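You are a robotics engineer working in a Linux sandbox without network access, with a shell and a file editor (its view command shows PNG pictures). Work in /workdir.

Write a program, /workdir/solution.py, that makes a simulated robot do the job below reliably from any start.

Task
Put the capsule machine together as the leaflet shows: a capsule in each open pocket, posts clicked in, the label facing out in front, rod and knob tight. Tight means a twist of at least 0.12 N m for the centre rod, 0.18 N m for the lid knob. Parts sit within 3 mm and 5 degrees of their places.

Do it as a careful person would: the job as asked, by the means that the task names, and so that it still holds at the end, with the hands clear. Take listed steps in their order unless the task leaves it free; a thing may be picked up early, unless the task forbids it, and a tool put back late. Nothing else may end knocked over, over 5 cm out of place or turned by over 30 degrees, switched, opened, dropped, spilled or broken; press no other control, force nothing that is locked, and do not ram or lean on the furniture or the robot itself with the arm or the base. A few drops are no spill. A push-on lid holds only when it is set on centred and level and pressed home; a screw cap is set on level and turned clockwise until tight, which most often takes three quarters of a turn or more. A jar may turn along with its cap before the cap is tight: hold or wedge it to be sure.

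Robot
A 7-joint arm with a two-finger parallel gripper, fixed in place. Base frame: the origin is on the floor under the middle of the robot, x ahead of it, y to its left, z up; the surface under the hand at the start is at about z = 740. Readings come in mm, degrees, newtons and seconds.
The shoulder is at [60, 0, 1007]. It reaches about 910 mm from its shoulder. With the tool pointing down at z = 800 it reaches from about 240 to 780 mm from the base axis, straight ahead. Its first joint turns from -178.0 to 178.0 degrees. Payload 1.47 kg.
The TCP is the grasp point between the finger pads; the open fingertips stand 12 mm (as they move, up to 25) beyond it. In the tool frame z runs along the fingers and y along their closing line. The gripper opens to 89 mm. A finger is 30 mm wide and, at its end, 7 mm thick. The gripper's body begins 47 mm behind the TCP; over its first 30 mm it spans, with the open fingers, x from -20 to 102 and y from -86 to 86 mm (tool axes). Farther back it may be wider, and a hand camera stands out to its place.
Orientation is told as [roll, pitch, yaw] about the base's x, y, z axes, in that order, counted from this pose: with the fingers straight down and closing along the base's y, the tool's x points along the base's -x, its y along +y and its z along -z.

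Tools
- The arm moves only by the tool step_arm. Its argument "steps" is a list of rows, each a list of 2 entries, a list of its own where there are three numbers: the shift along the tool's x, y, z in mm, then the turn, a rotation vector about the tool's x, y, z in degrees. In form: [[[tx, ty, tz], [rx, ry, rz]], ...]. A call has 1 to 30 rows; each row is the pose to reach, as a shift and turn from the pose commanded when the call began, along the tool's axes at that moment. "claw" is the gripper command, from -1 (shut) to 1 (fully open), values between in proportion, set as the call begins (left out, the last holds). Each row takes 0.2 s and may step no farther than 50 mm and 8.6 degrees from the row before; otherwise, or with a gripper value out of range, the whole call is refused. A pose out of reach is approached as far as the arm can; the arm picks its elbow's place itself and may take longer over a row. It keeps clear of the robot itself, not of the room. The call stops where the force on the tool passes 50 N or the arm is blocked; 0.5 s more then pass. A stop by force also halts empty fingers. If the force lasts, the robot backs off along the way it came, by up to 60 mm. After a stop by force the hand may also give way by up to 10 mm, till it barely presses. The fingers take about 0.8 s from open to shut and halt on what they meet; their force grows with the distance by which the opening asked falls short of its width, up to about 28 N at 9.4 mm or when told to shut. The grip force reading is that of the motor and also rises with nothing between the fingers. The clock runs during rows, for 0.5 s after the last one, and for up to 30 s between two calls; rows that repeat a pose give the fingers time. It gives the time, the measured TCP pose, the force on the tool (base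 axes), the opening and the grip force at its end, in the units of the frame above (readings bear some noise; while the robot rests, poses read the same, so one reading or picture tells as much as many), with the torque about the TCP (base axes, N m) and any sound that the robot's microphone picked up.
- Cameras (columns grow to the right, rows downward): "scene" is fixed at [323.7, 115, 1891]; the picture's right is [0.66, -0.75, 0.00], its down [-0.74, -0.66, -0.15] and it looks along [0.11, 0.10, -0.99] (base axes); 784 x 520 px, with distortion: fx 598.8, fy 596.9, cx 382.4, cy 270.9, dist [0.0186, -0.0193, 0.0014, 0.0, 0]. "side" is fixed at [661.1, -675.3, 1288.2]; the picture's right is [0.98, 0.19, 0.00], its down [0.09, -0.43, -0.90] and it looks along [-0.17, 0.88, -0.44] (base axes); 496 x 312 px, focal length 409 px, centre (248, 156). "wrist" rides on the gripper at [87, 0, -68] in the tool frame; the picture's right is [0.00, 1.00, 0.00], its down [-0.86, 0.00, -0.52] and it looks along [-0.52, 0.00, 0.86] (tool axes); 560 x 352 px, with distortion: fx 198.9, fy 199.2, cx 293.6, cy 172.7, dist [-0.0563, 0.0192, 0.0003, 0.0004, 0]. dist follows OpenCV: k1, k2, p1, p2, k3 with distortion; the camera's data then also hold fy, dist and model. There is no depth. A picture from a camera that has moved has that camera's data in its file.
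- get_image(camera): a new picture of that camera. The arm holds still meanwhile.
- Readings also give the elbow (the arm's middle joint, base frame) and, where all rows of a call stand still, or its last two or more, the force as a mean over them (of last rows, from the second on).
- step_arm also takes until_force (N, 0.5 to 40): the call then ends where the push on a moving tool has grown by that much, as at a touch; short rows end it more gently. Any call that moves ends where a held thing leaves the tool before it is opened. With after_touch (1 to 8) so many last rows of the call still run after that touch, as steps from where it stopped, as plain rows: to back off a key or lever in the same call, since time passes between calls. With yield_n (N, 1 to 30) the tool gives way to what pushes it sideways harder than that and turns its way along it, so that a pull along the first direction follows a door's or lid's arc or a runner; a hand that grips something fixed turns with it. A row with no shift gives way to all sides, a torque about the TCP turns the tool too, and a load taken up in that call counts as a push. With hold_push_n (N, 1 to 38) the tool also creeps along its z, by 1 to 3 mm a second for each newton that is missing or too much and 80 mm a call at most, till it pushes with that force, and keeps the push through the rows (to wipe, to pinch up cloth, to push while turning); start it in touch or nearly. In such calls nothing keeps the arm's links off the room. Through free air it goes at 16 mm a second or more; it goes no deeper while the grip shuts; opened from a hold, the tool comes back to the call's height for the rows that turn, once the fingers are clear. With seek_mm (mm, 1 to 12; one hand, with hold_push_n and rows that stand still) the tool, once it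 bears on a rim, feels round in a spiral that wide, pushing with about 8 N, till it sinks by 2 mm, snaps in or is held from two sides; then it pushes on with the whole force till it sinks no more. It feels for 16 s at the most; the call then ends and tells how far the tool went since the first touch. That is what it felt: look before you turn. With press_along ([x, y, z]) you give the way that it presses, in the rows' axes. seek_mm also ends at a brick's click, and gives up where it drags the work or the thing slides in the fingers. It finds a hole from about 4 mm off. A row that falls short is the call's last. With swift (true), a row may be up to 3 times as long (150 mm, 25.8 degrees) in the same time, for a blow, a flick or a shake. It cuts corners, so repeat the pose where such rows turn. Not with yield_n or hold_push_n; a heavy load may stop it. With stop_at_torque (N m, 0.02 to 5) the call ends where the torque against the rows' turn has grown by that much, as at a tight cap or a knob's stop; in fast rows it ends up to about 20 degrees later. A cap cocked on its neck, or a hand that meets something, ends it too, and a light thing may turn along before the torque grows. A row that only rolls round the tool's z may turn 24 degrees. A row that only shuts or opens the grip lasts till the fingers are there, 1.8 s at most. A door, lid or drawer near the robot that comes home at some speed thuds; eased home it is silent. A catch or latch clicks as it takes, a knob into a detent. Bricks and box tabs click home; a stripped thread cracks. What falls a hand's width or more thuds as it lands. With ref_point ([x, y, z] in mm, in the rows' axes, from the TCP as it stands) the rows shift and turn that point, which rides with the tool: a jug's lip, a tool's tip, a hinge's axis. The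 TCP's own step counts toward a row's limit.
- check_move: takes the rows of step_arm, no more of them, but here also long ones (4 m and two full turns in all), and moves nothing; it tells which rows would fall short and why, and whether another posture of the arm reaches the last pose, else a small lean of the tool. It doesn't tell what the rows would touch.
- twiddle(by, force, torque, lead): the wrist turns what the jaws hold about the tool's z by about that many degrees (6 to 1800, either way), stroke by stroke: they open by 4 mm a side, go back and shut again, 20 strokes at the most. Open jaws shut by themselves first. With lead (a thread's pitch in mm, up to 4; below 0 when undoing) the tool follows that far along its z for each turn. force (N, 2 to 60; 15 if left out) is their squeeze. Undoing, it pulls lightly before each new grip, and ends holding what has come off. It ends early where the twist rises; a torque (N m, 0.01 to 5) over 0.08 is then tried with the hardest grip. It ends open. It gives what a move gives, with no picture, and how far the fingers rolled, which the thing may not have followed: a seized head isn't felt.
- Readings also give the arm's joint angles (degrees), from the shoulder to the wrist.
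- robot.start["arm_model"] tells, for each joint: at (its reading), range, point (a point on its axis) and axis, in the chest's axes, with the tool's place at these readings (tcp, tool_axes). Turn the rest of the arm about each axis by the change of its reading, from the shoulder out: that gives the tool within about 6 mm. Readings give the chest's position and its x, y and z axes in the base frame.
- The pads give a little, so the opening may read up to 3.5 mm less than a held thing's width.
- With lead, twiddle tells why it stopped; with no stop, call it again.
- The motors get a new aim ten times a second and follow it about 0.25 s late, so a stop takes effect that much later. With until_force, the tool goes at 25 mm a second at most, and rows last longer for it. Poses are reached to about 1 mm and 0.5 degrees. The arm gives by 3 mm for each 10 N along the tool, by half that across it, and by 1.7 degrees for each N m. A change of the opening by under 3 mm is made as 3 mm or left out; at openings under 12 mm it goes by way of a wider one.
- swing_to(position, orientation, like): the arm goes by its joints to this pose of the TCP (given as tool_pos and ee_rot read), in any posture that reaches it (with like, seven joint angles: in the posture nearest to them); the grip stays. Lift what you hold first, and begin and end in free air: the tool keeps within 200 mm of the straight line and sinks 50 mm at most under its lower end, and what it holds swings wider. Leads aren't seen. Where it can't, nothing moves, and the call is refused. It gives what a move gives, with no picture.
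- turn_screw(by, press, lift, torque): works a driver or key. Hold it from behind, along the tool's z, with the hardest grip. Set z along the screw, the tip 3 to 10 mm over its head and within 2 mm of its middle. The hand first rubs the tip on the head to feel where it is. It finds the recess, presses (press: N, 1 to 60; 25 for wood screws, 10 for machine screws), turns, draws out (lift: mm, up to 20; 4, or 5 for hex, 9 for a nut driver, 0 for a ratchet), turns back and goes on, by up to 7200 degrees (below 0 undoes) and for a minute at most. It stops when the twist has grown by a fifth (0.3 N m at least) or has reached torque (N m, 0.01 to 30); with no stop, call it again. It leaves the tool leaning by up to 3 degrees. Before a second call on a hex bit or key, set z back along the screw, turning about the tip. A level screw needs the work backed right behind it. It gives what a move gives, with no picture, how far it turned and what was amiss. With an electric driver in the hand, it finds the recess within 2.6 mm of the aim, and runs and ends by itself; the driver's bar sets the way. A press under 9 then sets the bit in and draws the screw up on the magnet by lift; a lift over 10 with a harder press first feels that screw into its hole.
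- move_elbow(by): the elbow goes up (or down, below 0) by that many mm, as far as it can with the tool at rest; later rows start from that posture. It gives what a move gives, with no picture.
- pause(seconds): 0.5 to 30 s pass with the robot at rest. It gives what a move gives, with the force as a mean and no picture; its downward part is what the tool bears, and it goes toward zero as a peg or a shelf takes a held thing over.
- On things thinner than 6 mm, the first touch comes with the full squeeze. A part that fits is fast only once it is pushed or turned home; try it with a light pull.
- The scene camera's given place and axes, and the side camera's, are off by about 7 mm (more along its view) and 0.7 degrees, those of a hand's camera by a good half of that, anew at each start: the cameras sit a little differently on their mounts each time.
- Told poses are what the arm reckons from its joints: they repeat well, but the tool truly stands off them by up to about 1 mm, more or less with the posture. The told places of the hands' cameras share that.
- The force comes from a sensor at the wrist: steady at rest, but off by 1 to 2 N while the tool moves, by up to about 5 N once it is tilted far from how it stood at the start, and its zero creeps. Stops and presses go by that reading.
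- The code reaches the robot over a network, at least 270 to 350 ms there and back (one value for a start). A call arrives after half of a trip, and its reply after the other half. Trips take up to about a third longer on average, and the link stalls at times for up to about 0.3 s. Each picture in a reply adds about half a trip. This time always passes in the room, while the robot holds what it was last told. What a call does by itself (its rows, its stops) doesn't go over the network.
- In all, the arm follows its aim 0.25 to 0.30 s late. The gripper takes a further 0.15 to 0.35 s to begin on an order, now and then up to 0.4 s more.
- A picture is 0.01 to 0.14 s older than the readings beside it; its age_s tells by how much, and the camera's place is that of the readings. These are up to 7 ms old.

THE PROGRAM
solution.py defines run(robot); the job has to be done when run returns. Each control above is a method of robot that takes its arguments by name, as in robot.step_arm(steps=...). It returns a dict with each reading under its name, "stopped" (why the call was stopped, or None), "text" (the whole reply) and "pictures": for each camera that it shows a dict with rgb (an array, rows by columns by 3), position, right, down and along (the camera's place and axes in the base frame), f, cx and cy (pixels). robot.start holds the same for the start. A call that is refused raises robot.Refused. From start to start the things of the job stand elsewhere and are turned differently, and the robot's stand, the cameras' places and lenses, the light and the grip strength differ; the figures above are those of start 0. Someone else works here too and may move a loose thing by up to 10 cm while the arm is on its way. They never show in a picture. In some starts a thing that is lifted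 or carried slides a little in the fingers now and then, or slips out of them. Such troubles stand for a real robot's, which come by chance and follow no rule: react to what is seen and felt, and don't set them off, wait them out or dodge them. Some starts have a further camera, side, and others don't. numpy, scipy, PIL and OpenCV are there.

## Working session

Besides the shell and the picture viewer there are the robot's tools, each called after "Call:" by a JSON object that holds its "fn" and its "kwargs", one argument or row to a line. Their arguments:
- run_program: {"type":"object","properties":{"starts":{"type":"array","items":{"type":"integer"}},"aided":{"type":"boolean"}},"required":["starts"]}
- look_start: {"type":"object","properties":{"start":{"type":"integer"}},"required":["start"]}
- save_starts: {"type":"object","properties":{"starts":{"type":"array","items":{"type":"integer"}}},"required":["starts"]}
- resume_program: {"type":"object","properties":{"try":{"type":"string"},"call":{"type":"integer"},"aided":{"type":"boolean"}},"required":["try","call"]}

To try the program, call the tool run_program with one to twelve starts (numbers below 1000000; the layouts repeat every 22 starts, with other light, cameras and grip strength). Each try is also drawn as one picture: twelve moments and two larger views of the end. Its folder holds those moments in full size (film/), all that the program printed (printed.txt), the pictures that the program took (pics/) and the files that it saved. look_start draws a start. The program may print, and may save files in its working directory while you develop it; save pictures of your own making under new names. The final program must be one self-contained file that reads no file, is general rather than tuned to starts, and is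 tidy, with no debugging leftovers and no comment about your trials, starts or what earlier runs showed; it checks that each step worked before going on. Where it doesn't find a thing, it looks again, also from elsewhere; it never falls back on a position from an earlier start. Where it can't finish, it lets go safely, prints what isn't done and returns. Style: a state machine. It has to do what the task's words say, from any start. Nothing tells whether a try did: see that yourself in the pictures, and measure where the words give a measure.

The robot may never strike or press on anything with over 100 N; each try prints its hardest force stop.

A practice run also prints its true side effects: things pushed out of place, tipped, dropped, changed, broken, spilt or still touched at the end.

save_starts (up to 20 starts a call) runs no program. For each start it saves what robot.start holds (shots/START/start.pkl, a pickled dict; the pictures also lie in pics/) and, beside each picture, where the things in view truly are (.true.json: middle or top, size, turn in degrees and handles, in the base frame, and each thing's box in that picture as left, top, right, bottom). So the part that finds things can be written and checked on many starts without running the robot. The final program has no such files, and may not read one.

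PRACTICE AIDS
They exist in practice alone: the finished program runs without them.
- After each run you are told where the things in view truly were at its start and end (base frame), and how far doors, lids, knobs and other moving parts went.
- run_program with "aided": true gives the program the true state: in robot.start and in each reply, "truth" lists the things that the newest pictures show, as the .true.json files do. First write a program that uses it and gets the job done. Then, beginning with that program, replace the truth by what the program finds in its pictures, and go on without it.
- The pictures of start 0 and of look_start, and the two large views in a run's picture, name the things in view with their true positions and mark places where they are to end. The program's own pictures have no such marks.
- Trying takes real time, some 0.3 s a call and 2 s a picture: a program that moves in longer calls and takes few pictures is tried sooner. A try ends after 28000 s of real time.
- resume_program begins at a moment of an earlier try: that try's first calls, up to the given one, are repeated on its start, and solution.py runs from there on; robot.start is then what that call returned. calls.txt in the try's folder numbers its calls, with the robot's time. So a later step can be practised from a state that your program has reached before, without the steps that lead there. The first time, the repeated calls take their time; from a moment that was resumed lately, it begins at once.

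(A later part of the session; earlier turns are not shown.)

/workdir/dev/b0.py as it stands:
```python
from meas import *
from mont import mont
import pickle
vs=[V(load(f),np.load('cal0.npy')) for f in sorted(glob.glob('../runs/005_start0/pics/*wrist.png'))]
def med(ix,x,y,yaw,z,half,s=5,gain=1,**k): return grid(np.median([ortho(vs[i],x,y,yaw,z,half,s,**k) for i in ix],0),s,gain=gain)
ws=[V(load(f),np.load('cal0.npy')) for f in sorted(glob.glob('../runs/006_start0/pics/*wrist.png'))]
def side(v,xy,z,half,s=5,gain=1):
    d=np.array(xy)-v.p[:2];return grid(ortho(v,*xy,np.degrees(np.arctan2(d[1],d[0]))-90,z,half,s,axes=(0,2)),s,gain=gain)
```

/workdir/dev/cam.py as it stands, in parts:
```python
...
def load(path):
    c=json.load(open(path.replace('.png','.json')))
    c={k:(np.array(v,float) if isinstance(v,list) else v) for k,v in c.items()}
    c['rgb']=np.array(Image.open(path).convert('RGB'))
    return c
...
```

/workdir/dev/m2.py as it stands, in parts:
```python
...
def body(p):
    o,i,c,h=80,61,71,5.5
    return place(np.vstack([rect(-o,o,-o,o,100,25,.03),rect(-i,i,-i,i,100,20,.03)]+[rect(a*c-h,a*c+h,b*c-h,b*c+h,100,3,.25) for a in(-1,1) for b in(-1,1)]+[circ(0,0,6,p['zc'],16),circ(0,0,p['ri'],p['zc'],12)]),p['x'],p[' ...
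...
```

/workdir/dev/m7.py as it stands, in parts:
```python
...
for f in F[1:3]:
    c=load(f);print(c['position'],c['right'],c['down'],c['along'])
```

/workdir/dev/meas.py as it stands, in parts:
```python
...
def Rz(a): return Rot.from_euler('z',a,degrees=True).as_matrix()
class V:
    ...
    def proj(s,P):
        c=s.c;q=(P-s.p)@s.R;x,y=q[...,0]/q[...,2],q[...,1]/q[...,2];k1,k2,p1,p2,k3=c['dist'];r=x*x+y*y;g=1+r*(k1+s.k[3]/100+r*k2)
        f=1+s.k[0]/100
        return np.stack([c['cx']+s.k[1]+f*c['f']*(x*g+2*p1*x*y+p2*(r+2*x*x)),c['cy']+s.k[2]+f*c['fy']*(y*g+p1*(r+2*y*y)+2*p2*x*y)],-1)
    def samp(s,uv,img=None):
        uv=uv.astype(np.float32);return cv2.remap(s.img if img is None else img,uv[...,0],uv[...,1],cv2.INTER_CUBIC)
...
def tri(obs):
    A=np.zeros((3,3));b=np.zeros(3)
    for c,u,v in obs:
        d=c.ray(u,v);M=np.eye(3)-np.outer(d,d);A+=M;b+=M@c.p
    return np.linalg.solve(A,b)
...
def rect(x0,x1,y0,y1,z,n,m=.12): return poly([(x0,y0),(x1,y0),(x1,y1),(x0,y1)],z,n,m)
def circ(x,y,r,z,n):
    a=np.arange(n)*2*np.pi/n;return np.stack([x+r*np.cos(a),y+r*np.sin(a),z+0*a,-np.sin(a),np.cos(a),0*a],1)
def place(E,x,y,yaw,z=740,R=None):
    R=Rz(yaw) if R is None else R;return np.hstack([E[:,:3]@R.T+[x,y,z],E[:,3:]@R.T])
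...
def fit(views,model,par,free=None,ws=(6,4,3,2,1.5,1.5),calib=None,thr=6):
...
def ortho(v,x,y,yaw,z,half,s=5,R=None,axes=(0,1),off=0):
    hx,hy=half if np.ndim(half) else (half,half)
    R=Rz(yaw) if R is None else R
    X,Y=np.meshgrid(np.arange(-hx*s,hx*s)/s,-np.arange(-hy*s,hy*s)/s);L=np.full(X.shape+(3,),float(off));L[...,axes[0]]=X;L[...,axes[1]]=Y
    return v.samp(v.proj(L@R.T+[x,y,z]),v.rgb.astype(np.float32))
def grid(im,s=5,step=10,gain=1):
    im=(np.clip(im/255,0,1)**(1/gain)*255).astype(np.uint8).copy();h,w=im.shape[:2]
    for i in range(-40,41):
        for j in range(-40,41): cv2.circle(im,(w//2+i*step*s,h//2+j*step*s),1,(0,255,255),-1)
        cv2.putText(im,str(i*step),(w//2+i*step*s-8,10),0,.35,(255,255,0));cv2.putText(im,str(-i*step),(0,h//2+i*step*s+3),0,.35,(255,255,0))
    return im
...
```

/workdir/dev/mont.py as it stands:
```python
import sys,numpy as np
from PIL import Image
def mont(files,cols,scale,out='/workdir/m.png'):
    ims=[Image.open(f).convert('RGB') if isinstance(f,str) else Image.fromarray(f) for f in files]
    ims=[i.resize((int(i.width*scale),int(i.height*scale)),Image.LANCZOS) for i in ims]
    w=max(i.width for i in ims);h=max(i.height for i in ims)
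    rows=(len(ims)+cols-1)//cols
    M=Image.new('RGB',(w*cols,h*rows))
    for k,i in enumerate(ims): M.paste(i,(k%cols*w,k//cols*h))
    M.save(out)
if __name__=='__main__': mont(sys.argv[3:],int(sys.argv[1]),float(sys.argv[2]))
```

View /workdir/m.png

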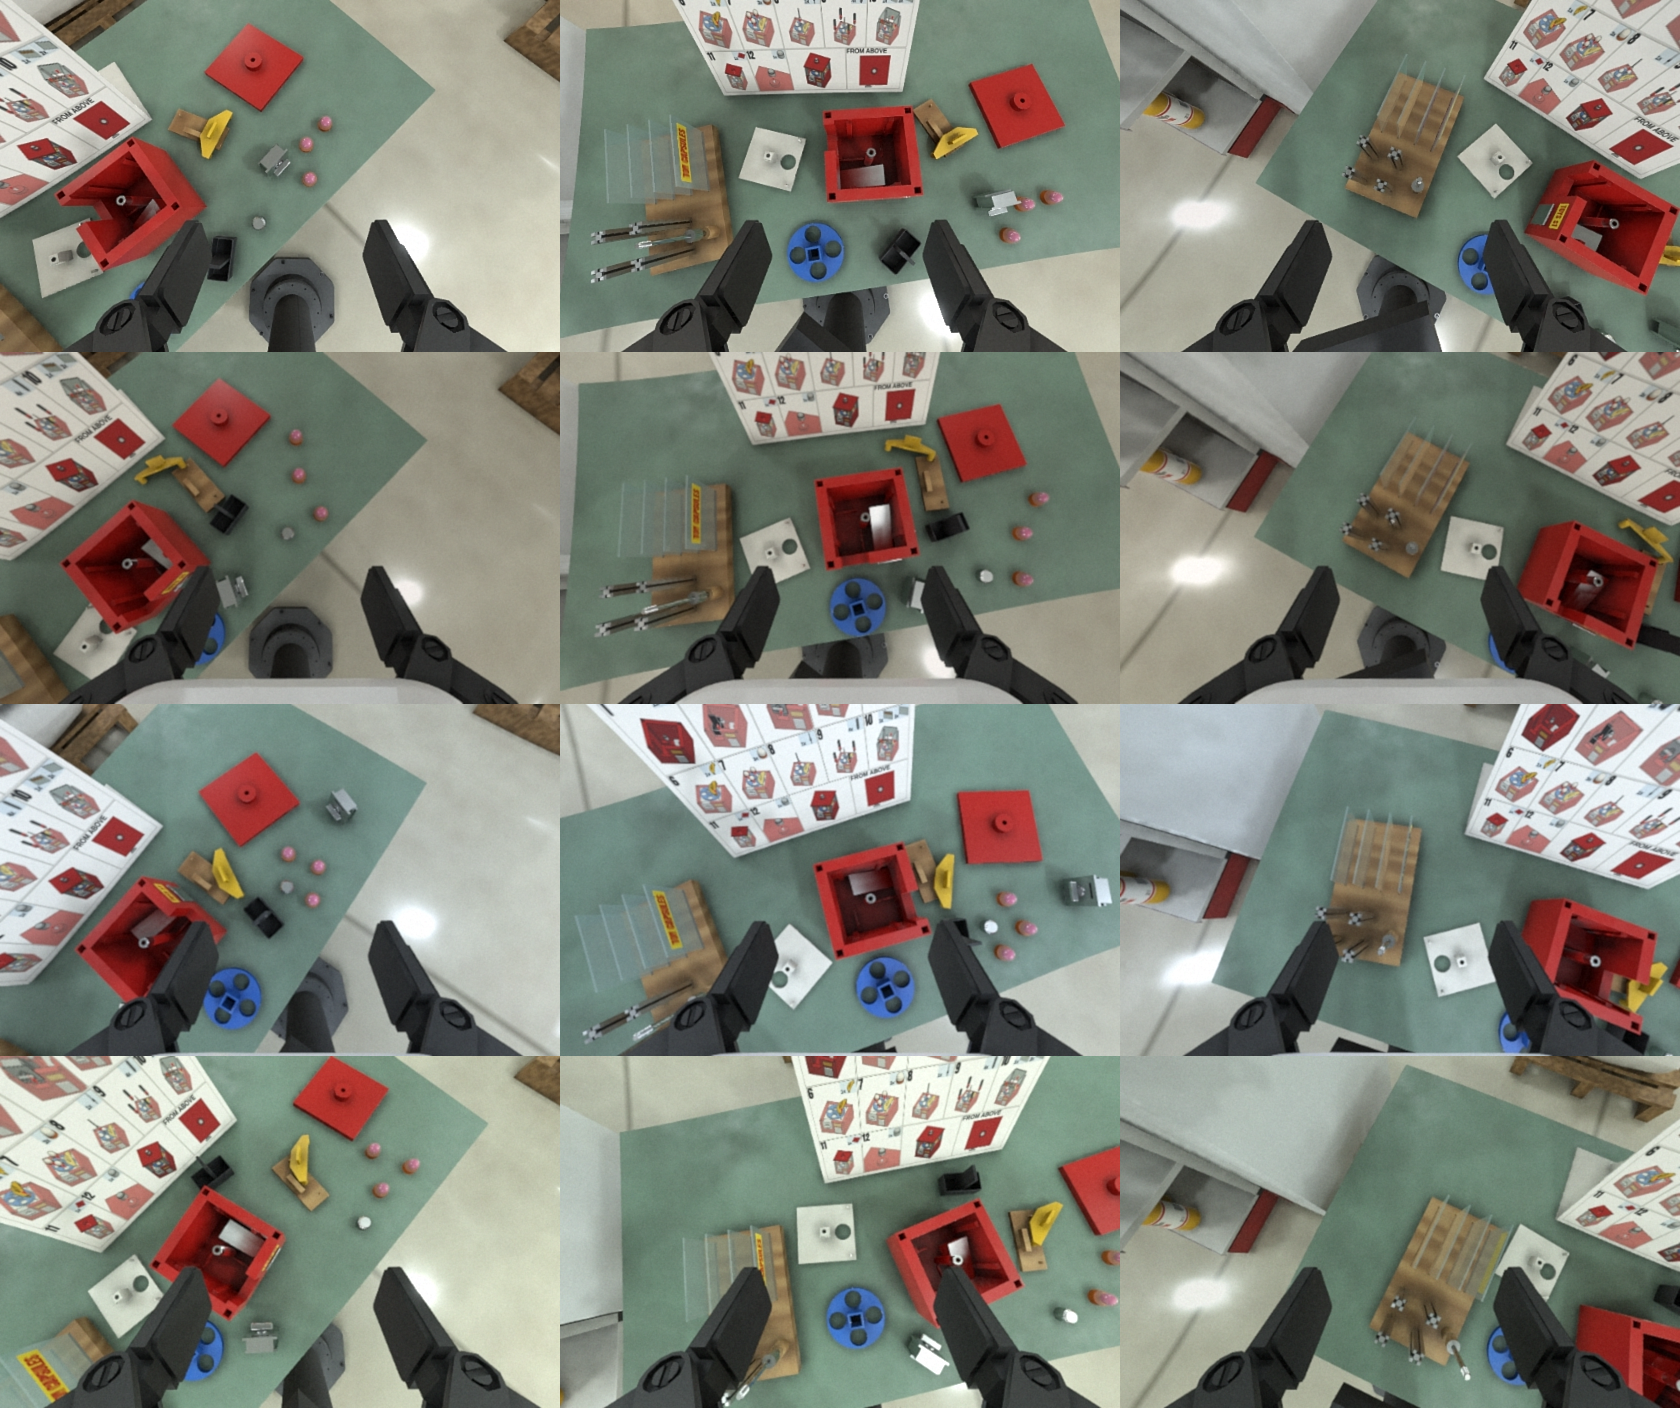

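```bash
cd /workdir/dev; cat > m8.py <<'E'
from b0 import *
W=(3,2,1.5,1.5)
ls=[V(load(f),np.load('cal0.npy')) for f in sorted(glob.glob('../runs/004_start0/pics/*wrist.png'))]
A=tri([(ls[1],719-560,63),(ls[7],56,765-704),(ls[11],1198-1120,1164-1056)]);B=tri([(ls[1],960-560,59),(ls[7],508,761-704),(ls[8],928-560,759-704),(ls[9],1343-1120,758-704)]);C=tri([(ls[1],718-560,235),(ls[4],595-560,643-352),(ls[5],1168-1120,643-352)])
print(A,B,C,np.linalg.norm(A-B),np.linalg.norm(A-C))
def lf(p): return place(rect(-p['a'],p['a'],0,p['h'],0,25,.03),p['x'],p['y'],0,p['z'],Rot.from_euler('xyz',[p['r'],0,p['yaw']],degrees=True).as_matrix())
m=(A+B)/2
fit(ls,lf,dict(x=m[0],y=m[1],z=m[2],a=np.linalg.norm(A-B)/2,h=np.linalg.norm(A-C),r=60,yaw=np.degrees(np.arctan2(*(A-B)[1::-1]))),ws=(8,6,4)+W)
def cap(p): return place(circ(0,0,p['r'],p['h'],40),p['x'],p['y'],0)
pc,_=fit(vs[29:33],cap,dict(x=615,y=-36,r=15.5,h=11),ws=W)
def st(p): return place(np.vstack([rect(-p['a'],p['a'],-p['b'],p['b'],p['h'],12)]),p['x'],p['y'],p['yaw'])
ps,_=fit(vs[25:29]+[vs[2],ws[6],vs[42],vs[43]],st,dict(x=661,y=226,yaw=51,a=62,b=25,h=8),ws=(6,4)+W)
R=Rot.from_euler('xyz',[2.81,-2.96,80.28],degrees=True).as_matrix()
mont([side(ws[3],(pc['x'],pc['y']),755,25,8),grid(ortho(ws[3],pc['x']-15.5*.43,pc['y']+15.5*.9,25,755,25,8,axes=(0,2)),8),med(range(25,29),ps['x'],ps['y'],ps['yaw'],758,66,3),
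 grid(ortho(ws[6],670.06,222.48,0,761.19,66,3,R=R,axes=(1,2),off=19),3,gain=1.5),grid(ortho(vs[27],670.06,222.48,0,761.19,66,3,R=R,axes=(1,2),off=19),3),grid(ortho(vs[43],670.06,222.48,0,761.19,66,3,R=R,axes=(1,2),off=-19),3),grid(ortho(vs[13],670.06,222.48,0,761.19,66,3,R=R,axes=(1,2),off=12),3),grid(ortho(vs[29],547.67,127.89,107.08,770,40,5,axes=(1,2),off=-23.5),5)],4,1)
import colorsys
for s in range(22,33):
    P=[V(load(f)) for f in sorted(glob.glob(f'../runs/008_start{s}/pics/*wrist.png'))[1:]]
    o=[]
    for v in P:
        im=v.img.reshape(-1,3);g=im[(im[:,1]>1.12*im[:,0])&(im[:,1]>.95*im[:,2])];t=np.median(g,0);o.append(np.r_[t[1],t[[0,2]]/t[1]])
    th={t['name']:t for c in('scene','side') for t in json.load(open(f'../shots/{s}/pics/000_{c}.true.json'))['things']}
    t=th['deck plate'];c=P[1].samp(P[1].proj(np.array([[np.r_[t['centre'][:2],745]+Rz(t['yaw'])@[-35,y,0] for y in(-35,0,35)]])));c=np.median(c[0],0)
    print(s,*o,c[1].round(),c[[0,2]]/c[1])
E
python3 m8.py
```

```text
[922.53 283.54 654.14] [491.04 584.79 810.75] [ 943.02  386.34 1004.27] 549.0588113818334 365.48050773832625
n 205 med 0.525 {'x': 675.37, 'y': 455.14, 'z': 747.05, 'a': 247.4, 'h': 324.59, 'r': 61.7, 'yaw': -41.74} None
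n 155 med 0.195 {'x': 614.68, 'y': -35.79, 'r': 15.57, 'h': 12.1} None
n 220 med 0.216 {'x': 659.54, 'y': 227.88, 'yaw': 52.01, 'a': 58.77, 'b': 27.35, 'h': 7.98} None
22 [100.14   0.88   0.86] [110.2    0.88   0.86] [88.35  0.87  0.86] 167.0 [1.05 0.92]
23 [135.05   0.84   0.88] [131.07   0.84   0.88] [116.9    0.84   0.88] 199.0 [0.99 0.94]
24 [118.7    0.79   0.91] [120.72   0.8    0.91] [119.53   0.79   0.91] 188.0 [0.94 0.96]
25 [106.75   0.85   0.87] [115.1    0.85   0.87] [106.05   0.85   0.87] 176.0 [1.   0.92]
26 [116.41   0.83   0.86] [117.89   0.83   0.87] [110.22   0.83   0.86] 184.0 [0.98 0.92]
27 [130.59   0.81   0.94] [137.05   0.81   0.95] [127.26   0.81   0.94] 222.0 [0.97 1.  ]
28 [141.72   0.81   0.87] [139.18   0.81   0.87] [122.94   0.8    0.87] 216.0 [0.96 0.92]
29 [116.75   0.81   0.92] [118.31   0.81   0.92] [113.58   0.8    0.92] 180.0 [0.95 0.98]
30 [108.7    0.84   0.91] [103.97   0.84   0.91] [95.76  0.83  0.9 ] 158.0 [0.99 0.97]
31 [97.18  0.85  0.85] [106.75   0.85   0.86] [104.28   0.85   0.86] 168.0 [1.   0.91]
32 [113.09   0.84   0.93] [117.     0.84   0.93] [121.91   0.83   0.92] 184.0 [0.99 0.98]
```

View /workdir/m.png

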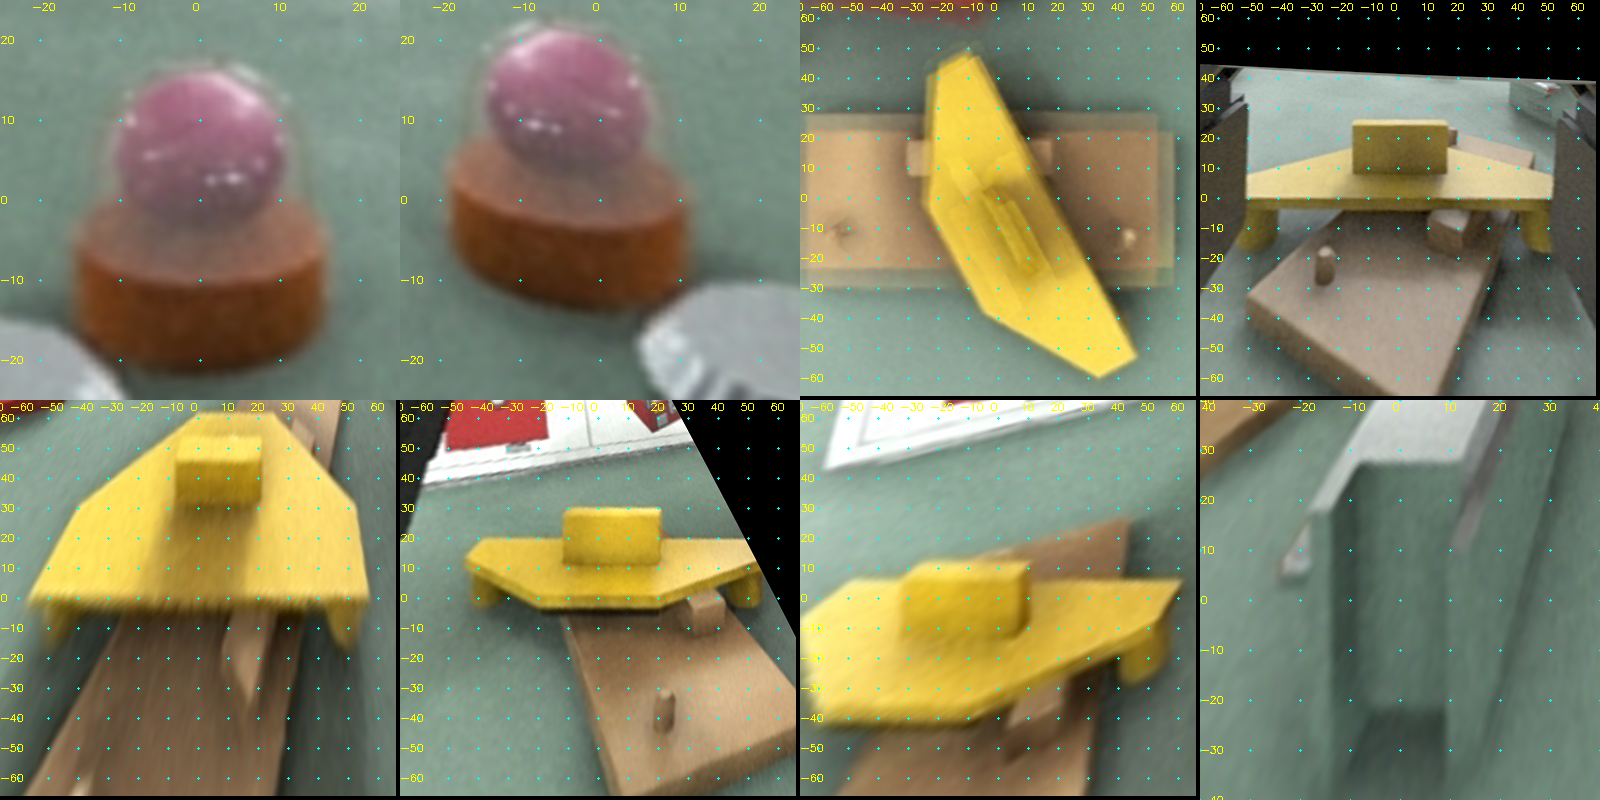

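```bash
cd /workdir/dev; sed -i 's/ls\[7\]/ls[6]/g; s/ls\[8\]/ls[7]/g; s/ls\[9\]/ls[8]/g' m8.py; python3 m8.py 2>&1| head -2
mkdir -p src; cat > src/1_geom.py <<'E'
"""Assembles the capsule machine as its leaflet shows.

Parts are found by fitting outline models to pictures of the hand camera, which is first
calibrated on the machine body. A state machine then takes each part through
find, grasp, carry, insert and check. Units are mm, degrees and newtons; poses are 4 x 4 matrices.
"""
import itertools
from functools import cached_property

import cv2
import numpy as np
from scipy.spatial.transform import Rotation

TABLE = 740.0
UP = np.array([0.0, 0.0, 1.0])


# ---------------------------------------------------------------- poses

def frame(x=0.0, y=0.0, z=0.0, yaw=0.0, pitch=0.0, roll=0.0):
    pose = np.eye(4)
    pose[:3, :3] = Rotation.from_euler("xyz", [roll, pitch, yaw], degrees=True).as_matrix()
    pose[:3, 3] = x, y, z
    return pose


def twist(values):
    """The pose for a shift and a rotation vector."""
    pose = np.eye(4)
    pose[:3, :3] = cv2.Rodrigues(np.radians(np.asarray(values[3:6], float)))[0]
    pose[:3, 3] = values[:3]
    return pose


def inverse(pose):
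    return np.linalg.inv(pose)


def carry(pose, points):
    return np.asarray(points, float) @ pose[:3, :3].T + pose[:3, 3]


def shifted(pose, shift):
    pose = pose.copy()
    pose[:len(shift), 3] += shift
    return pose


def turn_of(pose):
    return Rotation.from_matrix(pose[:3, :3]).as_rotvec(degrees=True)


def yaw_of(pose):
    return np.degrees(np.arctan2(pose[1, 0], pose[0, 0]))


def tilt_of(pose):
    return np.degrees(np.arccos(np.clip(pose[2, 2], -1, 1)))


def gap(a, b):
    """Distance and angle between two poses."""
    return np.linalg.norm(a[:3, 3] - b[:3, 3]), np.linalg.norm(turn_of(inverse(a) @ b))


def between(a, b, step, turn):
    """Poses on the straight way from a to b, no farther apart than step and turn."""
    distance, angle = gap(a, b)
    count = max(1, int(np.ceil(max(distance / step, angle / turn))))
    change = inverse(a) @ b
    values = np.r_[change[:3, 3], turn_of(change)]
    return [a @ twist(values * (i + 1) / count) for i in range(count)]


def unit(vectors):
    return vectors / (np.linalg.norm(vectors, axis=-1, keepdims=True) + 1e-12)


def heading(angle):
    return np.array([np.cos(np.radians(angle)), np.sin(np.radians(angle)), 0.0])


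POINT_DOWN = frame(pitch=180)


E
cat > src/2_models.py <<'E'
# ---------------------------------------------------------------- shapes
# An edge sample is a point, a direction and a radius. Where the radius is not zero the sample
# stands for the outline of a round thing, which lies that far to the side of the point.

def line(a, b, radius=0.0, pitch=2.5):
    a, b = np.array(a, float), np.array(b, float)
    count = max(2, int(np.linalg.norm(b - a) / pitch))
    points = a + np.linspace(0, 1, count + 2)[1:-1, None] * (b - a)
    return np.c_[points, np.tile([*unit(b - a), radius], (count, 1))]


def outline(corners, z, pitch=2.5):
    sides = zip(corners, [*corners[1:], corners[0]])
    return np.vstack([line([*a, z], [*b, z], pitch=pitch) for a, b in sides])


def uprights(corners, z0, z1, pitch=2.5):
    return np.vstack([line([*c, z0], [*c, z1], pitch=pitch) for c in corners])


def oblong(half_x, half_y, x=0.0, y=0.0):
    return [(x - half_x, y - half_y), (x + half_x, y - half_y),
            (x + half_x, y + half_y), (x - half_x, y + half_y)]


def ring(radius, z, x=0.0, y=0.0):
    a = np.linspace(0, 2 * np.pi, max(12, int(2.5 * radius)), endpoint=False)
    return np.c_[x + radius * np.cos(a), y + radius * np.sin(a), z + 0 * a,
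                 -np.sin(a), np.cos(a), 0 * a, 0 * a]


def shaft(radius, z0, z1, x=0.0, y=0.0):
    return np.vstack([line((x, y, z0), (x, y, z1), side * radius) for side in (-1, 1)])


def ball(radius, z):
    return ring(0, z) + [0, 0, 0, 0, 0, 0, radius]


def box(half_x, half_y, z0, z1, x=0.0, y=0.0):
    return [x, y, (z0 + z1) / 2, half_x, half_y, (z1 - z0) / 2, 0]


def drum(radius, z0, z1, x=0.0, y=0.0):
    return [x, y, (z0 + z1) / 2, radius, radius, (z1 - z0) / 2, 1]


class Shape:
    """What a thing looks like (edges, points of one colour) and the room that it takes."""

    def __init__(self, solids, edges=(), colour=None, painted=(), symmetry=1):
        self.solids = np.array(solids, float)
        self.edges = np.vstack([np.zeros((0, 7)), *edges])
        self.painted = np.vstack([np.zeros((0, 7)), *painted])[:, :3]
        self.colour = colour
        self.symmetry = symmetry    # look-alike turns about z; 0 for a round thing
        low = (self.solids[:, :3] - self.solids[:, 3:6]).min(0)
        high = (self.solids[:, :3] + self.solids[:, 3:6]).max(0)
        self.middle, self.radius = (low + high) / 2, np.linalg.norm(high - low) / 2
        self.height = high[2]

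    def distance(self, points):
        """Signed distance from points in the shape's own frame to its solids."""
        nearest = np.full(points.shape[:-1], np.inf)
        for x, y, z, half_x, half_y, half_z, is_round in self.solids:
            dx, dy = abs(points[..., 0] - x), abs(points[..., 1] - y)
            dz = abs(points[..., 2] - z) - half_z
            dx, dy = (np.hypot(dx, dy) - half_x, -half_y) if is_round else (dx - half_x, dy - half_y)
            outside = np.sqrt(sum(np.maximum(d, 0) ** 2 for d in (dx, dy, dz)))
            inside = np.minimum(np.maximum(np.maximum(dx, dy), dz), 0)
            nearest = np.minimum(nearest, outside + inside)
        return nearest

    @cached_property
    def skin(self):
        """Points on the solids' surfaces, for clearance checks."""
        clouds = []
        for solid in self.solids:
            axes = [np.linspace(-1, 1, min(9, int(half / 4) + 2)) for half in solid[3:6]]
            cube = np.array(list(itertools.product(*axes)))
            cube = cube[abs(cube).max(1) == 1]
            if solid[6]:
                cube[:, :2] = unit(cube[:, :2]) * abs(cube[:, :2]).max(1, keepdims=True)
            clouds.append(solid[:3] + cube * solid[3:6])
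        return np.vstack(clouds)


SOCKETS = oblong(71, 71)
POCKETS = [(36, 0), (0, 36), (-36, 0), (0, -36)]
RIM = [(-54, -80), (-54, -61), (-61, -61), (-61, 61), (61, 61), (61, -61), (-6, -61),
       (-6, -80), (80, -80), (80, 80), (-80, 80), (-80, -80)]
MECHANISM_TOP = [(-30, -12.4), (30, -12.4), (30, -8.3), (23.5, -8.3), (23.5, 12.4),
                 (-23.5, 12.4), (-23.5, -8.3), (-30, -8.3)]
BRUSH_PLATE = [(19, -57), (19, 57), (4.4, 57), (-18.8, 20), (-18.8, -20), (4.4, -57)]

BODY = Shape(
    [box(80, 9.5, 0, 100, y=70.5), box(9.5, 80, 0, 100, x=70.5), box(9.5, 80, 0, 100, x=-70.5),
     box(43, 9.5, 0, 100, 37, -70.5), box(13, 9.5, 0, 100, -67, -70.5),
     box(80, 9.5, 0, 50, y=-70.5), drum(6.2, 0, 76), box(16, 38, 0, 50, 32, -23)],
    [outline(RIM, 100, 4), *[outline(oblong(5.5, 5.5, *s), 100) for s in SOCKETS]],
    "red", [outline(oblong(70, 70), 100, 12)], symmetry=4)
DRAWER = Shape(
    [box(21, 40, 0, 31), box(15.8, 3, 0, 75)],
    [outline(oblong(15.8, 3), 75, 1.5), outline(oblong(21, 40), 31),
     uprights(oblong(15.8, 3), 40, 75, 5)],
    "black", [outline(oblong(14, 32), 31, 8), line((-14, 0, 75), (14, 0, 75))], symmetry=2)
MECHANISM = Shape(
    [box(23.5, 12.4, 8, 58), box(30, 2.05, 0, 58, y=-10.35), box(28, 1.8, 0, 35, y=14.2),
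     box(19.7, 5.7, 22, 30, y=-22.3)],
    [outline(MECHANISM_TOP, 58, 2), outline(oblong(19.7, 5.7, y=-22.3), 30, 3)],
    "pale", [outline(oblong(20, 9), 58, 5), line((-16, -23, 30), (16, -23, 30), pitch=4)])
DECK = Shape(
    [box(60, 60, 0, 5), box(8.5, 8.5, 0, 28), drum(3, 0, 18, 50, 50), drum(3, 0, 18, 50, -50)],
    [outline(oblong(60, 60), 5, 4), ring(17.2, 5, 36), ring(4.2, 28), outline(oblong(8.5, 8.5), 28, 4)],
    "pale", [outline(oblong(56, 56), 5, 14), *[ring(8, 5, *p) for p in POCKETS[1:]]])
WHEEL = Shape(
    [drum(57, 0, 10.2), box(14.5, 14.5, 0, 30)],
    [ring(57, 10.2)[::2], *[ring(16.9, 10.2, *p)[::2] for p in POCKETS],
     outline(oblong(14.5, 14.5), 30, 4), outline(oblong(10.5, 10.5), 30)],
    "blue", [ring(2, 10, *c) for c in oblong(30, 30)], symmetry=4)
BRUSH = Shape(
    [box(7.3, 57, 16, 19.4, x=11.7), box(13, 38, 16, 19.4, x=6), box(18.9, 20, 16, 19.4),
     box(3, 17.7, 16, 38, x=2), drum(6.5, 0, 19, 12, 50), drum(6.5, 0, 19, 12, -50)],
    [outline(BRUSH_PLATE, 19.4), outline(oblong(3, 17.7, x=2), 38, 2),
     uprights(oblong(3, 17.7, x=2), 21, 38, 4), shaft(6.5, 0, 15, 12, 50), shaft(6.5, 0, 15, 12, -50)],
    "yellow", [outline([(16, -53), (16, 53), (6, 53), (-15, 19), (-15, -19), (6, -53)], 19.4, 8),
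               line((2, -16, 37), (2, 16, 37), pitch=5)])
STAND = Shape(
    [box(58.8, 27.4, 0, 8), box(25, 20, 0, 20), box(3, 16, 0, 20, x=50), box(3, 16, 0, 20, x=-50)],
    [outline(oblong(58.8, 27.4), 8, 4)], "wood", [outline(oblong(55, 24), 8, 10)], symmetry=2)
CAPSULE = Shape(
    [drum(15.5, 0, 12), drum(11, 0, 26), drum(6, 0, 32)],
    [ring(15.5, 12), ring(15.5, 0.5), ball(10.7, 20)],
    "pink", [ring(3, 32), ring(8, 27)], symmetry=0)
ROD = Shape(
    [drum(3.5, 0, 160), drum(11, 58, 77.5)],
    [shaft(3.5, 82, 144), shaft(3.8, 146, 160), ring(11, 77.5), ring(3.5, 160), shaft(3.5, 2, 56)],
    "pale", [ring(8, 77.5), ring(1.5, 160)], symmetry=0)
POST = Shape(
    [box(8.5, 8.5, 12, 112), box(5, 5, 0, 12)],
    [outline(oblong(2.3, 2.3, *c), 112) for c in oblong(5.8, 5.8)],
    "pale", [ring(0.7, 112, *c)[::4] for c in [(0, 0), *oblong(5.8, 5.8)]], symmetry=4)
PANE = Shape(
    [box(66, 1.5, 0, 99)],
    [outline(oblong(66, 1.55), 99, 4), uprights([(-66, 0), (66, 0)], 20, 99, 6)], symmetry=2)
LID = Shape(
    [box(84.5, 84.5, 0, 12), drum(20, 0, 26)],
    [outline(oblong(84.4, 84.4), 11.8, 5), ring(20, 26), ring(5.2, 26)],
    "red", [outline(oblong(78, 78), 12, 20), outline(oblong(45, 45), 12, 20)], symmetry=4)
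KNOB = Shape(
    [drum(14, 0, 18.5), drum(10.6, 0, 22.3)],
    [ring(10.6, 22.3), ring(14, 18.5)], "pale", [ring(4, 22.3), ring(8, 22.3)], symmetry=0)
RACK = Shape(
    [box(142.5, 80, 0, 22), drum(12, 0, 50, -87.4, -58)],
    [outline(oblong(142.5, 80), 22, 5)], "wood", [outline(oblong(135, 73), 22, 20)], symmetry=2)


def tip_length(opening):
    """How far the fingertips stand beyond the TCP: they swing forward as they shut."""
    return np.interp(opening, [0, 8, 22, 33, 44, 67, 89], [24.4, 24.8, 25, 24.6, 23.4, 19.3, 12])


def fingers(opening):
    tip, pad = tip_length(opening), opening / 2
    layers = [(pad, pad + 7, tip - 17, tip), (pad, pad + 11.5, tip - 33, tip - 17),
              (pad, pad + 18, tip - 45, tip - 33), (pad * 0.8, pad * 0.8 + 36, -36, tip - 45),
              (pad * 0.6, pad * 0.6 + 54, -47, -36)]
    return [box(15, (outer - inner) / 2, z0, z1, y=side * (outer + inner) / 2)
            for inner, outer, z0, z1 in layers for side in (-1, 1)]


def hand(opening):
    """Fingers, gripper body and camera in the tool's frame."""
    return Shape([*fingers(opening), box(32, 60 + 0.3 * opening, -150, -47), box(38, 30, -125, -47, x=66)])


E
cat > src/3_vision.py <<'E'
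# ---------------------------------------------------------------- pictures

TABLE_TINT = np.array([0.83, 1.0, 0.93], np.float32)
DIRECTIONS = 8


class Camera:
    """Holds the correction between a camera's told place and its true one."""

    def __init__(self, mount=None):
        self.mount = mount
        self.correction = np.eye(4)


class Picture:
    def __init__(self, data, camera, opening=None):
        self.camera, self.opening = camera, opening
        self.told = np.eye(4)
        self.told[:3] = np.c_[data["right"], data["down"], data["along"], data["position"]]
        self.focal = np.array([data["f"], data.get("fy", data["f"])], float)
        self.centre = np.array([data["cx"], data["cy"]], float) - 0.5
        self.dist = np.array(data.get("dist", np.zeros(5)), float)
        rgb = cv2.GaussianBlur(np.asarray(data["rgb"], np.float32), (0, 0), 0.6)
        green = (rgb[..., 1] > 1.08 * rgb[..., 0] + 2) & (rgb[..., 1] > 0.97 * rgb[..., 2])
        table = np.median(rgb[green], axis=0) if green.mean() > 0.02 else 120 * TABLE_TINT
        self.rgb = rgb * (TABLE_TINT / table).astype(np.float32)    # the table's green becomes 1

    @property
    def pose(self):
        return self.told @ self.camera.correction

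    @property
    def tool(self):
        return self.told @ inverse(self.camera.mount)

    def pixels(self, points):
        """Where points in the camera's frame show."""
        depth = np.maximum(points[..., 2], 5)
        x, y = np.clip(points[..., 0] / depth, -3, 3), np.clip(points[..., 1] / depth, -3, 3)
        k1, k2, p1, p2, _ = self.dist
        r = x * x + y * y
        grow = 1 + r * (k1 + r * k2)
        return np.stack([x * grow + 2 * p1 * x * y + p2 * (r + 2 * x * x),
                         y * grow + 2 * p2 * x * y + p1 * (r + 2 * y * y)], -1) * self.focal + self.centre

    def project(self, points):
        return self.pixels(carry(inverse(self.pose), points))

    def on_level(self, pixels, z):
        """The points at height z that show at these pixels."""
        flat = (np.reshape(pixels, (-1, 1, 2)) - self.centre) / self.focal
        flat = cv2.undistortPoints(flat, np.eye(3), self.dist)[:, 0]
        rays = np.c_[flat, np.ones(len(flat))] @ self.pose[:3, :3].T
        eye = self.pose[:3, 3]
        return eye + rays * ((z - eye[2]) / np.minimum(rays[:, 2:], -1e-3))

    @cached_property
    def clear(self):
        """1 where the picture is not hidden by the hand."""
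        mask = np.zeros(self.rgb.shape[:2], np.uint8)
        mask[4:-4, 4:-4] = 1
        if self.opening is not None:
            mask[-28:] = 0
            to_camera = inverse(self.camera.mount @ self.camera.correction)
            cube = np.array(list(itertools.product((-1, 1), repeat=3)))
            for solid in np.array(fingers(self.opening)):
                corners = self.pixels(carry(to_camera, solid[:3] + cube * (solid[3:6] + 0.8)))
                cv2.fillConvexPoly(mask, cv2.convexHull(np.round(corners).astype(np.int32)), 0)
        return mask

    @cached_property
    def colours(self):
        hue, sat, value = cv2.split(cv2.cvtColor(cv2.GaussianBlur(self.rgb, (0, 0), 0.7), cv2.COLOR_RGB2HSV))
        green = (hue > 100) & (hue < 190) & (sat > 0.09)
        masks = {
            "green": green & (sat < 0.4) & (value > 0.3),
            "red": ((hue < 14) | (hue > 345)) & (sat > 0.42),
            "pink": (hue > 295) & (hue < 352) & (sat > 0.14) & (sat < 0.62) & (value > 0.6),
            "wood": (hue > 20) & (hue < 50) & (sat > 0.2) & (sat < 0.66),
            "yellow": (hue > 40) & (hue < 64) & (sat > 0.55),
            "blue": (hue > 200) & (hue < 245) & (sat > 0.35) & (value > 0.3),
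            "black": (value < 0.28) | ((value < 0.7) & (sat < 0.3) & ~green),
            "pale": (sat < 0.14) & (value > 0.65) & ~green,
        }
        return {name: mask.astype(np.uint8) for name, mask in masks.items()}

    @cached_property
    def edge_maps(self):
        """Edge strength from 0 to 1, one map for each direction of the edge's normal."""
        gx, gy = (cv2.Sobel(self.rgb, cv2.CV_32F, *order, scale=1 / 8) for order in ((1, 0), (0, 1)))
        total = np.sqrt((gx * gx + gy * gy).sum(2)) + 1e-6
        maps = []
        for k in range(DIRECTIONS):
            nx, ny, _ = heading(180 * k / DIRECTIONS).astype(np.float32)
            share = np.linalg.norm(gx * nx + gy * ny, axis=2) / total
            maps.append(share ** 8 * total ** 2 / (total ** 2 + 0.06 ** 2))
        return np.array(maps)

    def lookup(self, image, pixels, *layer):
        height, width = self.clear.shape
        u = np.clip(pixels[..., 0] + 0.5, 0, width - 1).astype(int)
        v = np.clip(pixels[..., 1] + 0.5, 0, height - 1).astype(int)
        return image[(*layer, v, u)]

    def blobs(self, colour, z, smallest, largest):
        """Middles, at height z, of the patches of a colour whose area in mm^2 is within bounds."""
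        mask = cv2.morphologyEx(self.colours[colour] & self.clear, cv2.MORPH_OPEN, np.ones((3, 3)))
        count, _, stats, middles = cv2.connectedComponentsWithStats(mask)
        found = []
        for i in range(1, count):
            a, b, c = self.on_level(middles[i] + [[0, 0], [1, 0], [0, 1]], z)
            if smallest < stats[i, cv2.CC_STAT_AREA] * abs(np.cross(b - a, c - a)[2]) < largest:
                found.append(a)
        return found

    def nearest_edges(self, pixels, normals, reach):
        """Offset along each normal to the most likely edge, and that edge's strength."""
        offsets = np.arange(-reach - 1, reach + 1.01, 0.25)
        probes = (pixels[:, None] + offsets[:, None] * normals[:, None]).astype(np.float32)
        profile = cv2.remap(self.rgb, probes[..., 0], probes[..., 1], cv2.INTER_CUBIC)
        slope = np.linalg.norm(profile[:, 4:] - profile[:, :-4], axis=2)
        before, middle, after = slope[:, :-2], slope[:, 1:-1], slope[:, 2:]
        offsets = offsets[3:-3]
        peaks = middle * ((middle >= before) & (middle > after))
        best = (peaks * np.exp(-(offsets / reach) ** 2)).argmax(1)
        at = np.arange(len(best)), best
        bend = np.minimum(before[at] - 2 * middle[at] + after[at], -1e-9)
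        return offsets[best] + np.clip(0.125 * (before[at] - after[at]) / bend, -0.2, 0.2), peaks[at]


# ---------------------------------------------------------------- model fitting

WEAKEST_EDGE = 0.035


def distance_to(points, things):
    """Distance from each point to the nearest of things, given as (shape, pose)."""
    nearest = np.full(points.shape[:-1], 100.0)
    for shape, pose in things:
        local = carry(inverse(pose), points)
        close = np.linalg.norm(local - shape.middle, axis=-1) < shape.radius + nearest
        nearest[close] = np.minimum(nearest[close], shape.distance(local[close]))
    return nearest


def in_sight(points, eye, things):
    steps = np.r_[1.5, 3:30:3, 30:150:6]
    rays = points[:, None] + steps[:, None] * unit(eye - points)[:, None]
    return distance_to(rays, things).min(1) > -0.25


def visible_edges(picture, shape, pose, others=(), limit=None):
    """Points and directions, in the shape's frame, of the edge samples that face the camera."""
    edges = shape.edges
    if limit and len(edges) > limit:
        edges = edges[np.linspace(0, len(edges) - 1, limit).astype(int)]
    eye = picture.pose[:3, 3]
    aside = unit(np.cross(edges[:, 3:6], edges[:, :3] - carry(inverse(pose), eye)))
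    points = edges[:, :3] + edges[:, 6:] * aside
    seen = in_sight(carry(pose, points), eye, [(shape, pose), *others])
    return points[seen], edges[seen, 3:6]


def outline_in(picture, to_camera, points, directions):
    """Pixels and normals of edge samples."""
    pixels = picture.pixels(carry(to_camera, points))
    along = unit(picture.pixels(carry(to_camera, points + 0.1 * directions)) - pixels)
    return pixels, along[:, ::-1] * [-1, 1]


def fit_edges(views, to_cameras, spread, reaches):
    """Finds the values that lay the edge samples of views on the pictures' edges.

    views lists (picture, points, directions); to_cameras(values) gives for each view the pose of
    its samples in the camera; spread tells how far from zero each value is expected to be.
    Returns the values and the share of samples that lie on an edge."""
    spread = np.array(spread, float)
    free = np.flatnonzero(spread)
    values, support = np.zeros(len(spread)), 0.0
    for reach in reaches:
        poses = to_cameras(values)
        nudged = [to_cameras(values + 0.01 * np.eye(len(values))[i]) for i in free]
        slopes, misses, strengths = [], [], []
        for k, (picture, points, directions) in enumerate(views):
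            pixels, normals = outline_in(picture, poses[k], points, directions)
            shown = picture.lookup(picture.clear, pixels) > 0
            if not shown.any():
                continue
            points, pixels, normals = points[shown], pixels[shown], normals[shown]
            miss, strength = picture.nearest_edges(pixels, normals, reach)
            moves = [((picture.pixels(carry(n[k], points)) - pixels) * normals).sum(1) for n in nudged]
            slopes.append(np.transpose(moves) / 0.01)
            misses.append(miss)
            strengths.append(strength)
        if sum(map(len, misses)) < 8:
            return values, 0.0
        slope, miss, strength = np.vstack(slopes), np.concatenate(misses), np.concatenate(strengths)
        trust = np.clip(strength / WEAKEST_EDGE - 0.7, 0, 2)
        step = np.zeros(len(free))
        for scale in (reach, reach / 2, reach / 4, reach / 4):
            weight = trust / (1 + ((miss - slope @ step) / scale) ** 2)
            stiffness = slope.T @ (slope * weight[:, None]) + np.diag(spread[free] ** -2)
            step = np.linalg.solve(stiffness, slope.T @ (weight * miss) - values[free] / spread[free] ** 2)
        values[free] += step
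        support = np.mean((abs(miss - slope @ step) < 0.7) & (strength > WEAKEST_EDGE))
    return values, support


def refine(pictures, shape, pose, spread=(5, 5, 0, 0, 0, 5), others=(), axes=None, reaches=(3, 2, 1.5, 1.2)):
    """Fits a thing's pose, letting it shift along and turn about axes (the base's if left out)."""
    if axes is None:
        axes = frame(*carry(pose, [0, 0, shape.middle[2]]))
    views = [(p, *visible_edges(p, shape, pose, others)) for p in pictures]
    cameras, rest = [inverse(p.pose) @ axes for p in pictures], inverse(axes) @ pose
    values, support = fit_edges(views, lambda v: [c @ twist(v) @ rest for c in cameras], spread, reaches)
    return axes @ twist(values) @ rest, support


def colour_share(pictures, shape, pose, others=()):
    """The share of a thing's painted points that show its colour."""
    points, hits = carry(pose, shape.painted), []
    for picture in pictures:
        pixels = picture.project(points[in_sight(points, picture.pose[:3, 3], [(shape, pose), *others])])
        pixels = pixels[picture.lookup(picture.clear, pixels) > 0]
        hits.extend(picture.lookup(picture.colours[shape.colour], pixels))
    return np.mean(hits) if len(hits) > 0.3 * len(points) else 0.0


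def search(picture, shape, poses, span, keep=3, plane=np.eye(3)[:2]):
    """Slides each pose by up to span within plane and returns those that match the picture best."""
    middle = carry(poses[0], [0, 0, shape.height])
    pixel = 1 / np.linalg.norm(picture.project(middle + plane) - picture.project(middle), axis=1).max()
    count = int(np.clip(span / (1.5 * pixel), 1, 10))
    steps = np.linspace(-span, span, 2 * count + 1)
    shifts = np.array(list(itertools.product(steps, steps))) @ plane
    moves = (shifts @ picture.pose[:3, :3])[:, None].astype(np.float32)

    def score(image, points, *layer):
        pixels = picture.pixels(points.astype(np.float32) + moves)
        shown = picture.lookup(picture.clear, pixels) > 0
        return np.where(shown, picture.lookup(image, pixels, *layer), 0.3).mean(1)

    ranked = []
    for pose in poses:
        to_camera = inverse(picture.pose) @ pose
        points, directions = visible_edges(picture, shape, pose, limit=110)
        if len(points) < 6:
            continue
        normals = outline_in(picture, to_camera, points, directions)[1]
        layer = np.round(np.arctan2(normals[:, 1], normals[:, 0]) / np.pi * DIRECTIONS).astype(int)
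        total = score(picture.edge_maps, carry(to_camera, points), layer % DIRECTIONS)
        if shape.colour:
            total += 0.6 * score(picture.colours[shape.colour], carry(to_camera, shape.painted))
        ranked.append((total.max(), shifted(pose, shifts[total.argmax()])))
    ranked.sort(key=lambda entry: -entry[0])
    return [pose for _, pose in ranked[:keep]]


def locate(pictures, shape, poses, span, spread=(5, 5, 0, 0, 0, 5), others=(), keep=3):
    """The best fit near any of poses, searched in the first picture, and its quality from 0 to 1."""
    best = poses[0], 0.0
    for start in search(pictures[0], shape, poses, span, keep):
        pose, quality = refine(pictures, shape, start, spread, others)
        if shape.colour:
            quality *= min(1.0, 0.15 + colour_share(pictures, shape, pose, others))
        if quality > best[1]:
            best = pose, quality
    return best


def all_turns(shape, point, z=TABLE):
    """Upright poses at a point that cover every way a thing can be turned."""
    step = np.clip(500 / shape.radius, 3, 10)
    turns = np.arange(0, 360 / shape.symmetry, step) if shape.symmetry else [0]
    return [frame(point[0], point[1], z, turn) for turn in turns]


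def by_view(pictures, point):
    """The pictures that show a point, those that look straightest down on it first."""
    around = np.asarray(point) + [[x, y, 0] for x, y in [(0, 0), *oblong(25, 25)]]

    def badness(picture):
        hidden = 1 - picture.lookup(picture.clear, picture.project(around)).mean()
        return hidden + unit(point - picture.pose[:3, 3])[2]
    return sorted((p for p in pictures if badness(p) < 0), key=badness)


def calibrate(pictures, body):
    """Fits the hand camera's correction along with the body's pose; returns that pose and the support."""
    camera = pictures[0].camera
    for reaches in ((12, 9, 6, 4), (3, 2, 1.5, 1.2, 1.2)):
        views = [(p, *visible_edges(p, BODY, body)) for p in pictures]
        cameras = [inverse(p.pose) @ body for p in pictures]
        values, support = fit_edges(views, lambda v: [inverse(twist(v)) @ c @ twist(v[6:]) for c in cameras],
                                    (4, 4, 4, 0.4, 0.4, 0.4, 8, 8, 0, 0, 0, 3), reaches)
        camera.correction, body = camera.correction @ twist(values), body @ twist(values[6:])
        for picture in pictures:
            vars(picture).pop("clear", None)
    return body, support


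E
```

```text
[840.51 285.89 743.61] [551.76 591.04 745.71] [ 943.02  386.34 1004.27] 420.1105613989661 297.5614398453688
n 494 med 0.144 {'x': 695.06, 'y': 438.03, 'z': 745.14, 'a': 210.03, 'h': 294.21, 'r': 60.02, 'yaw': -46.78} None
```

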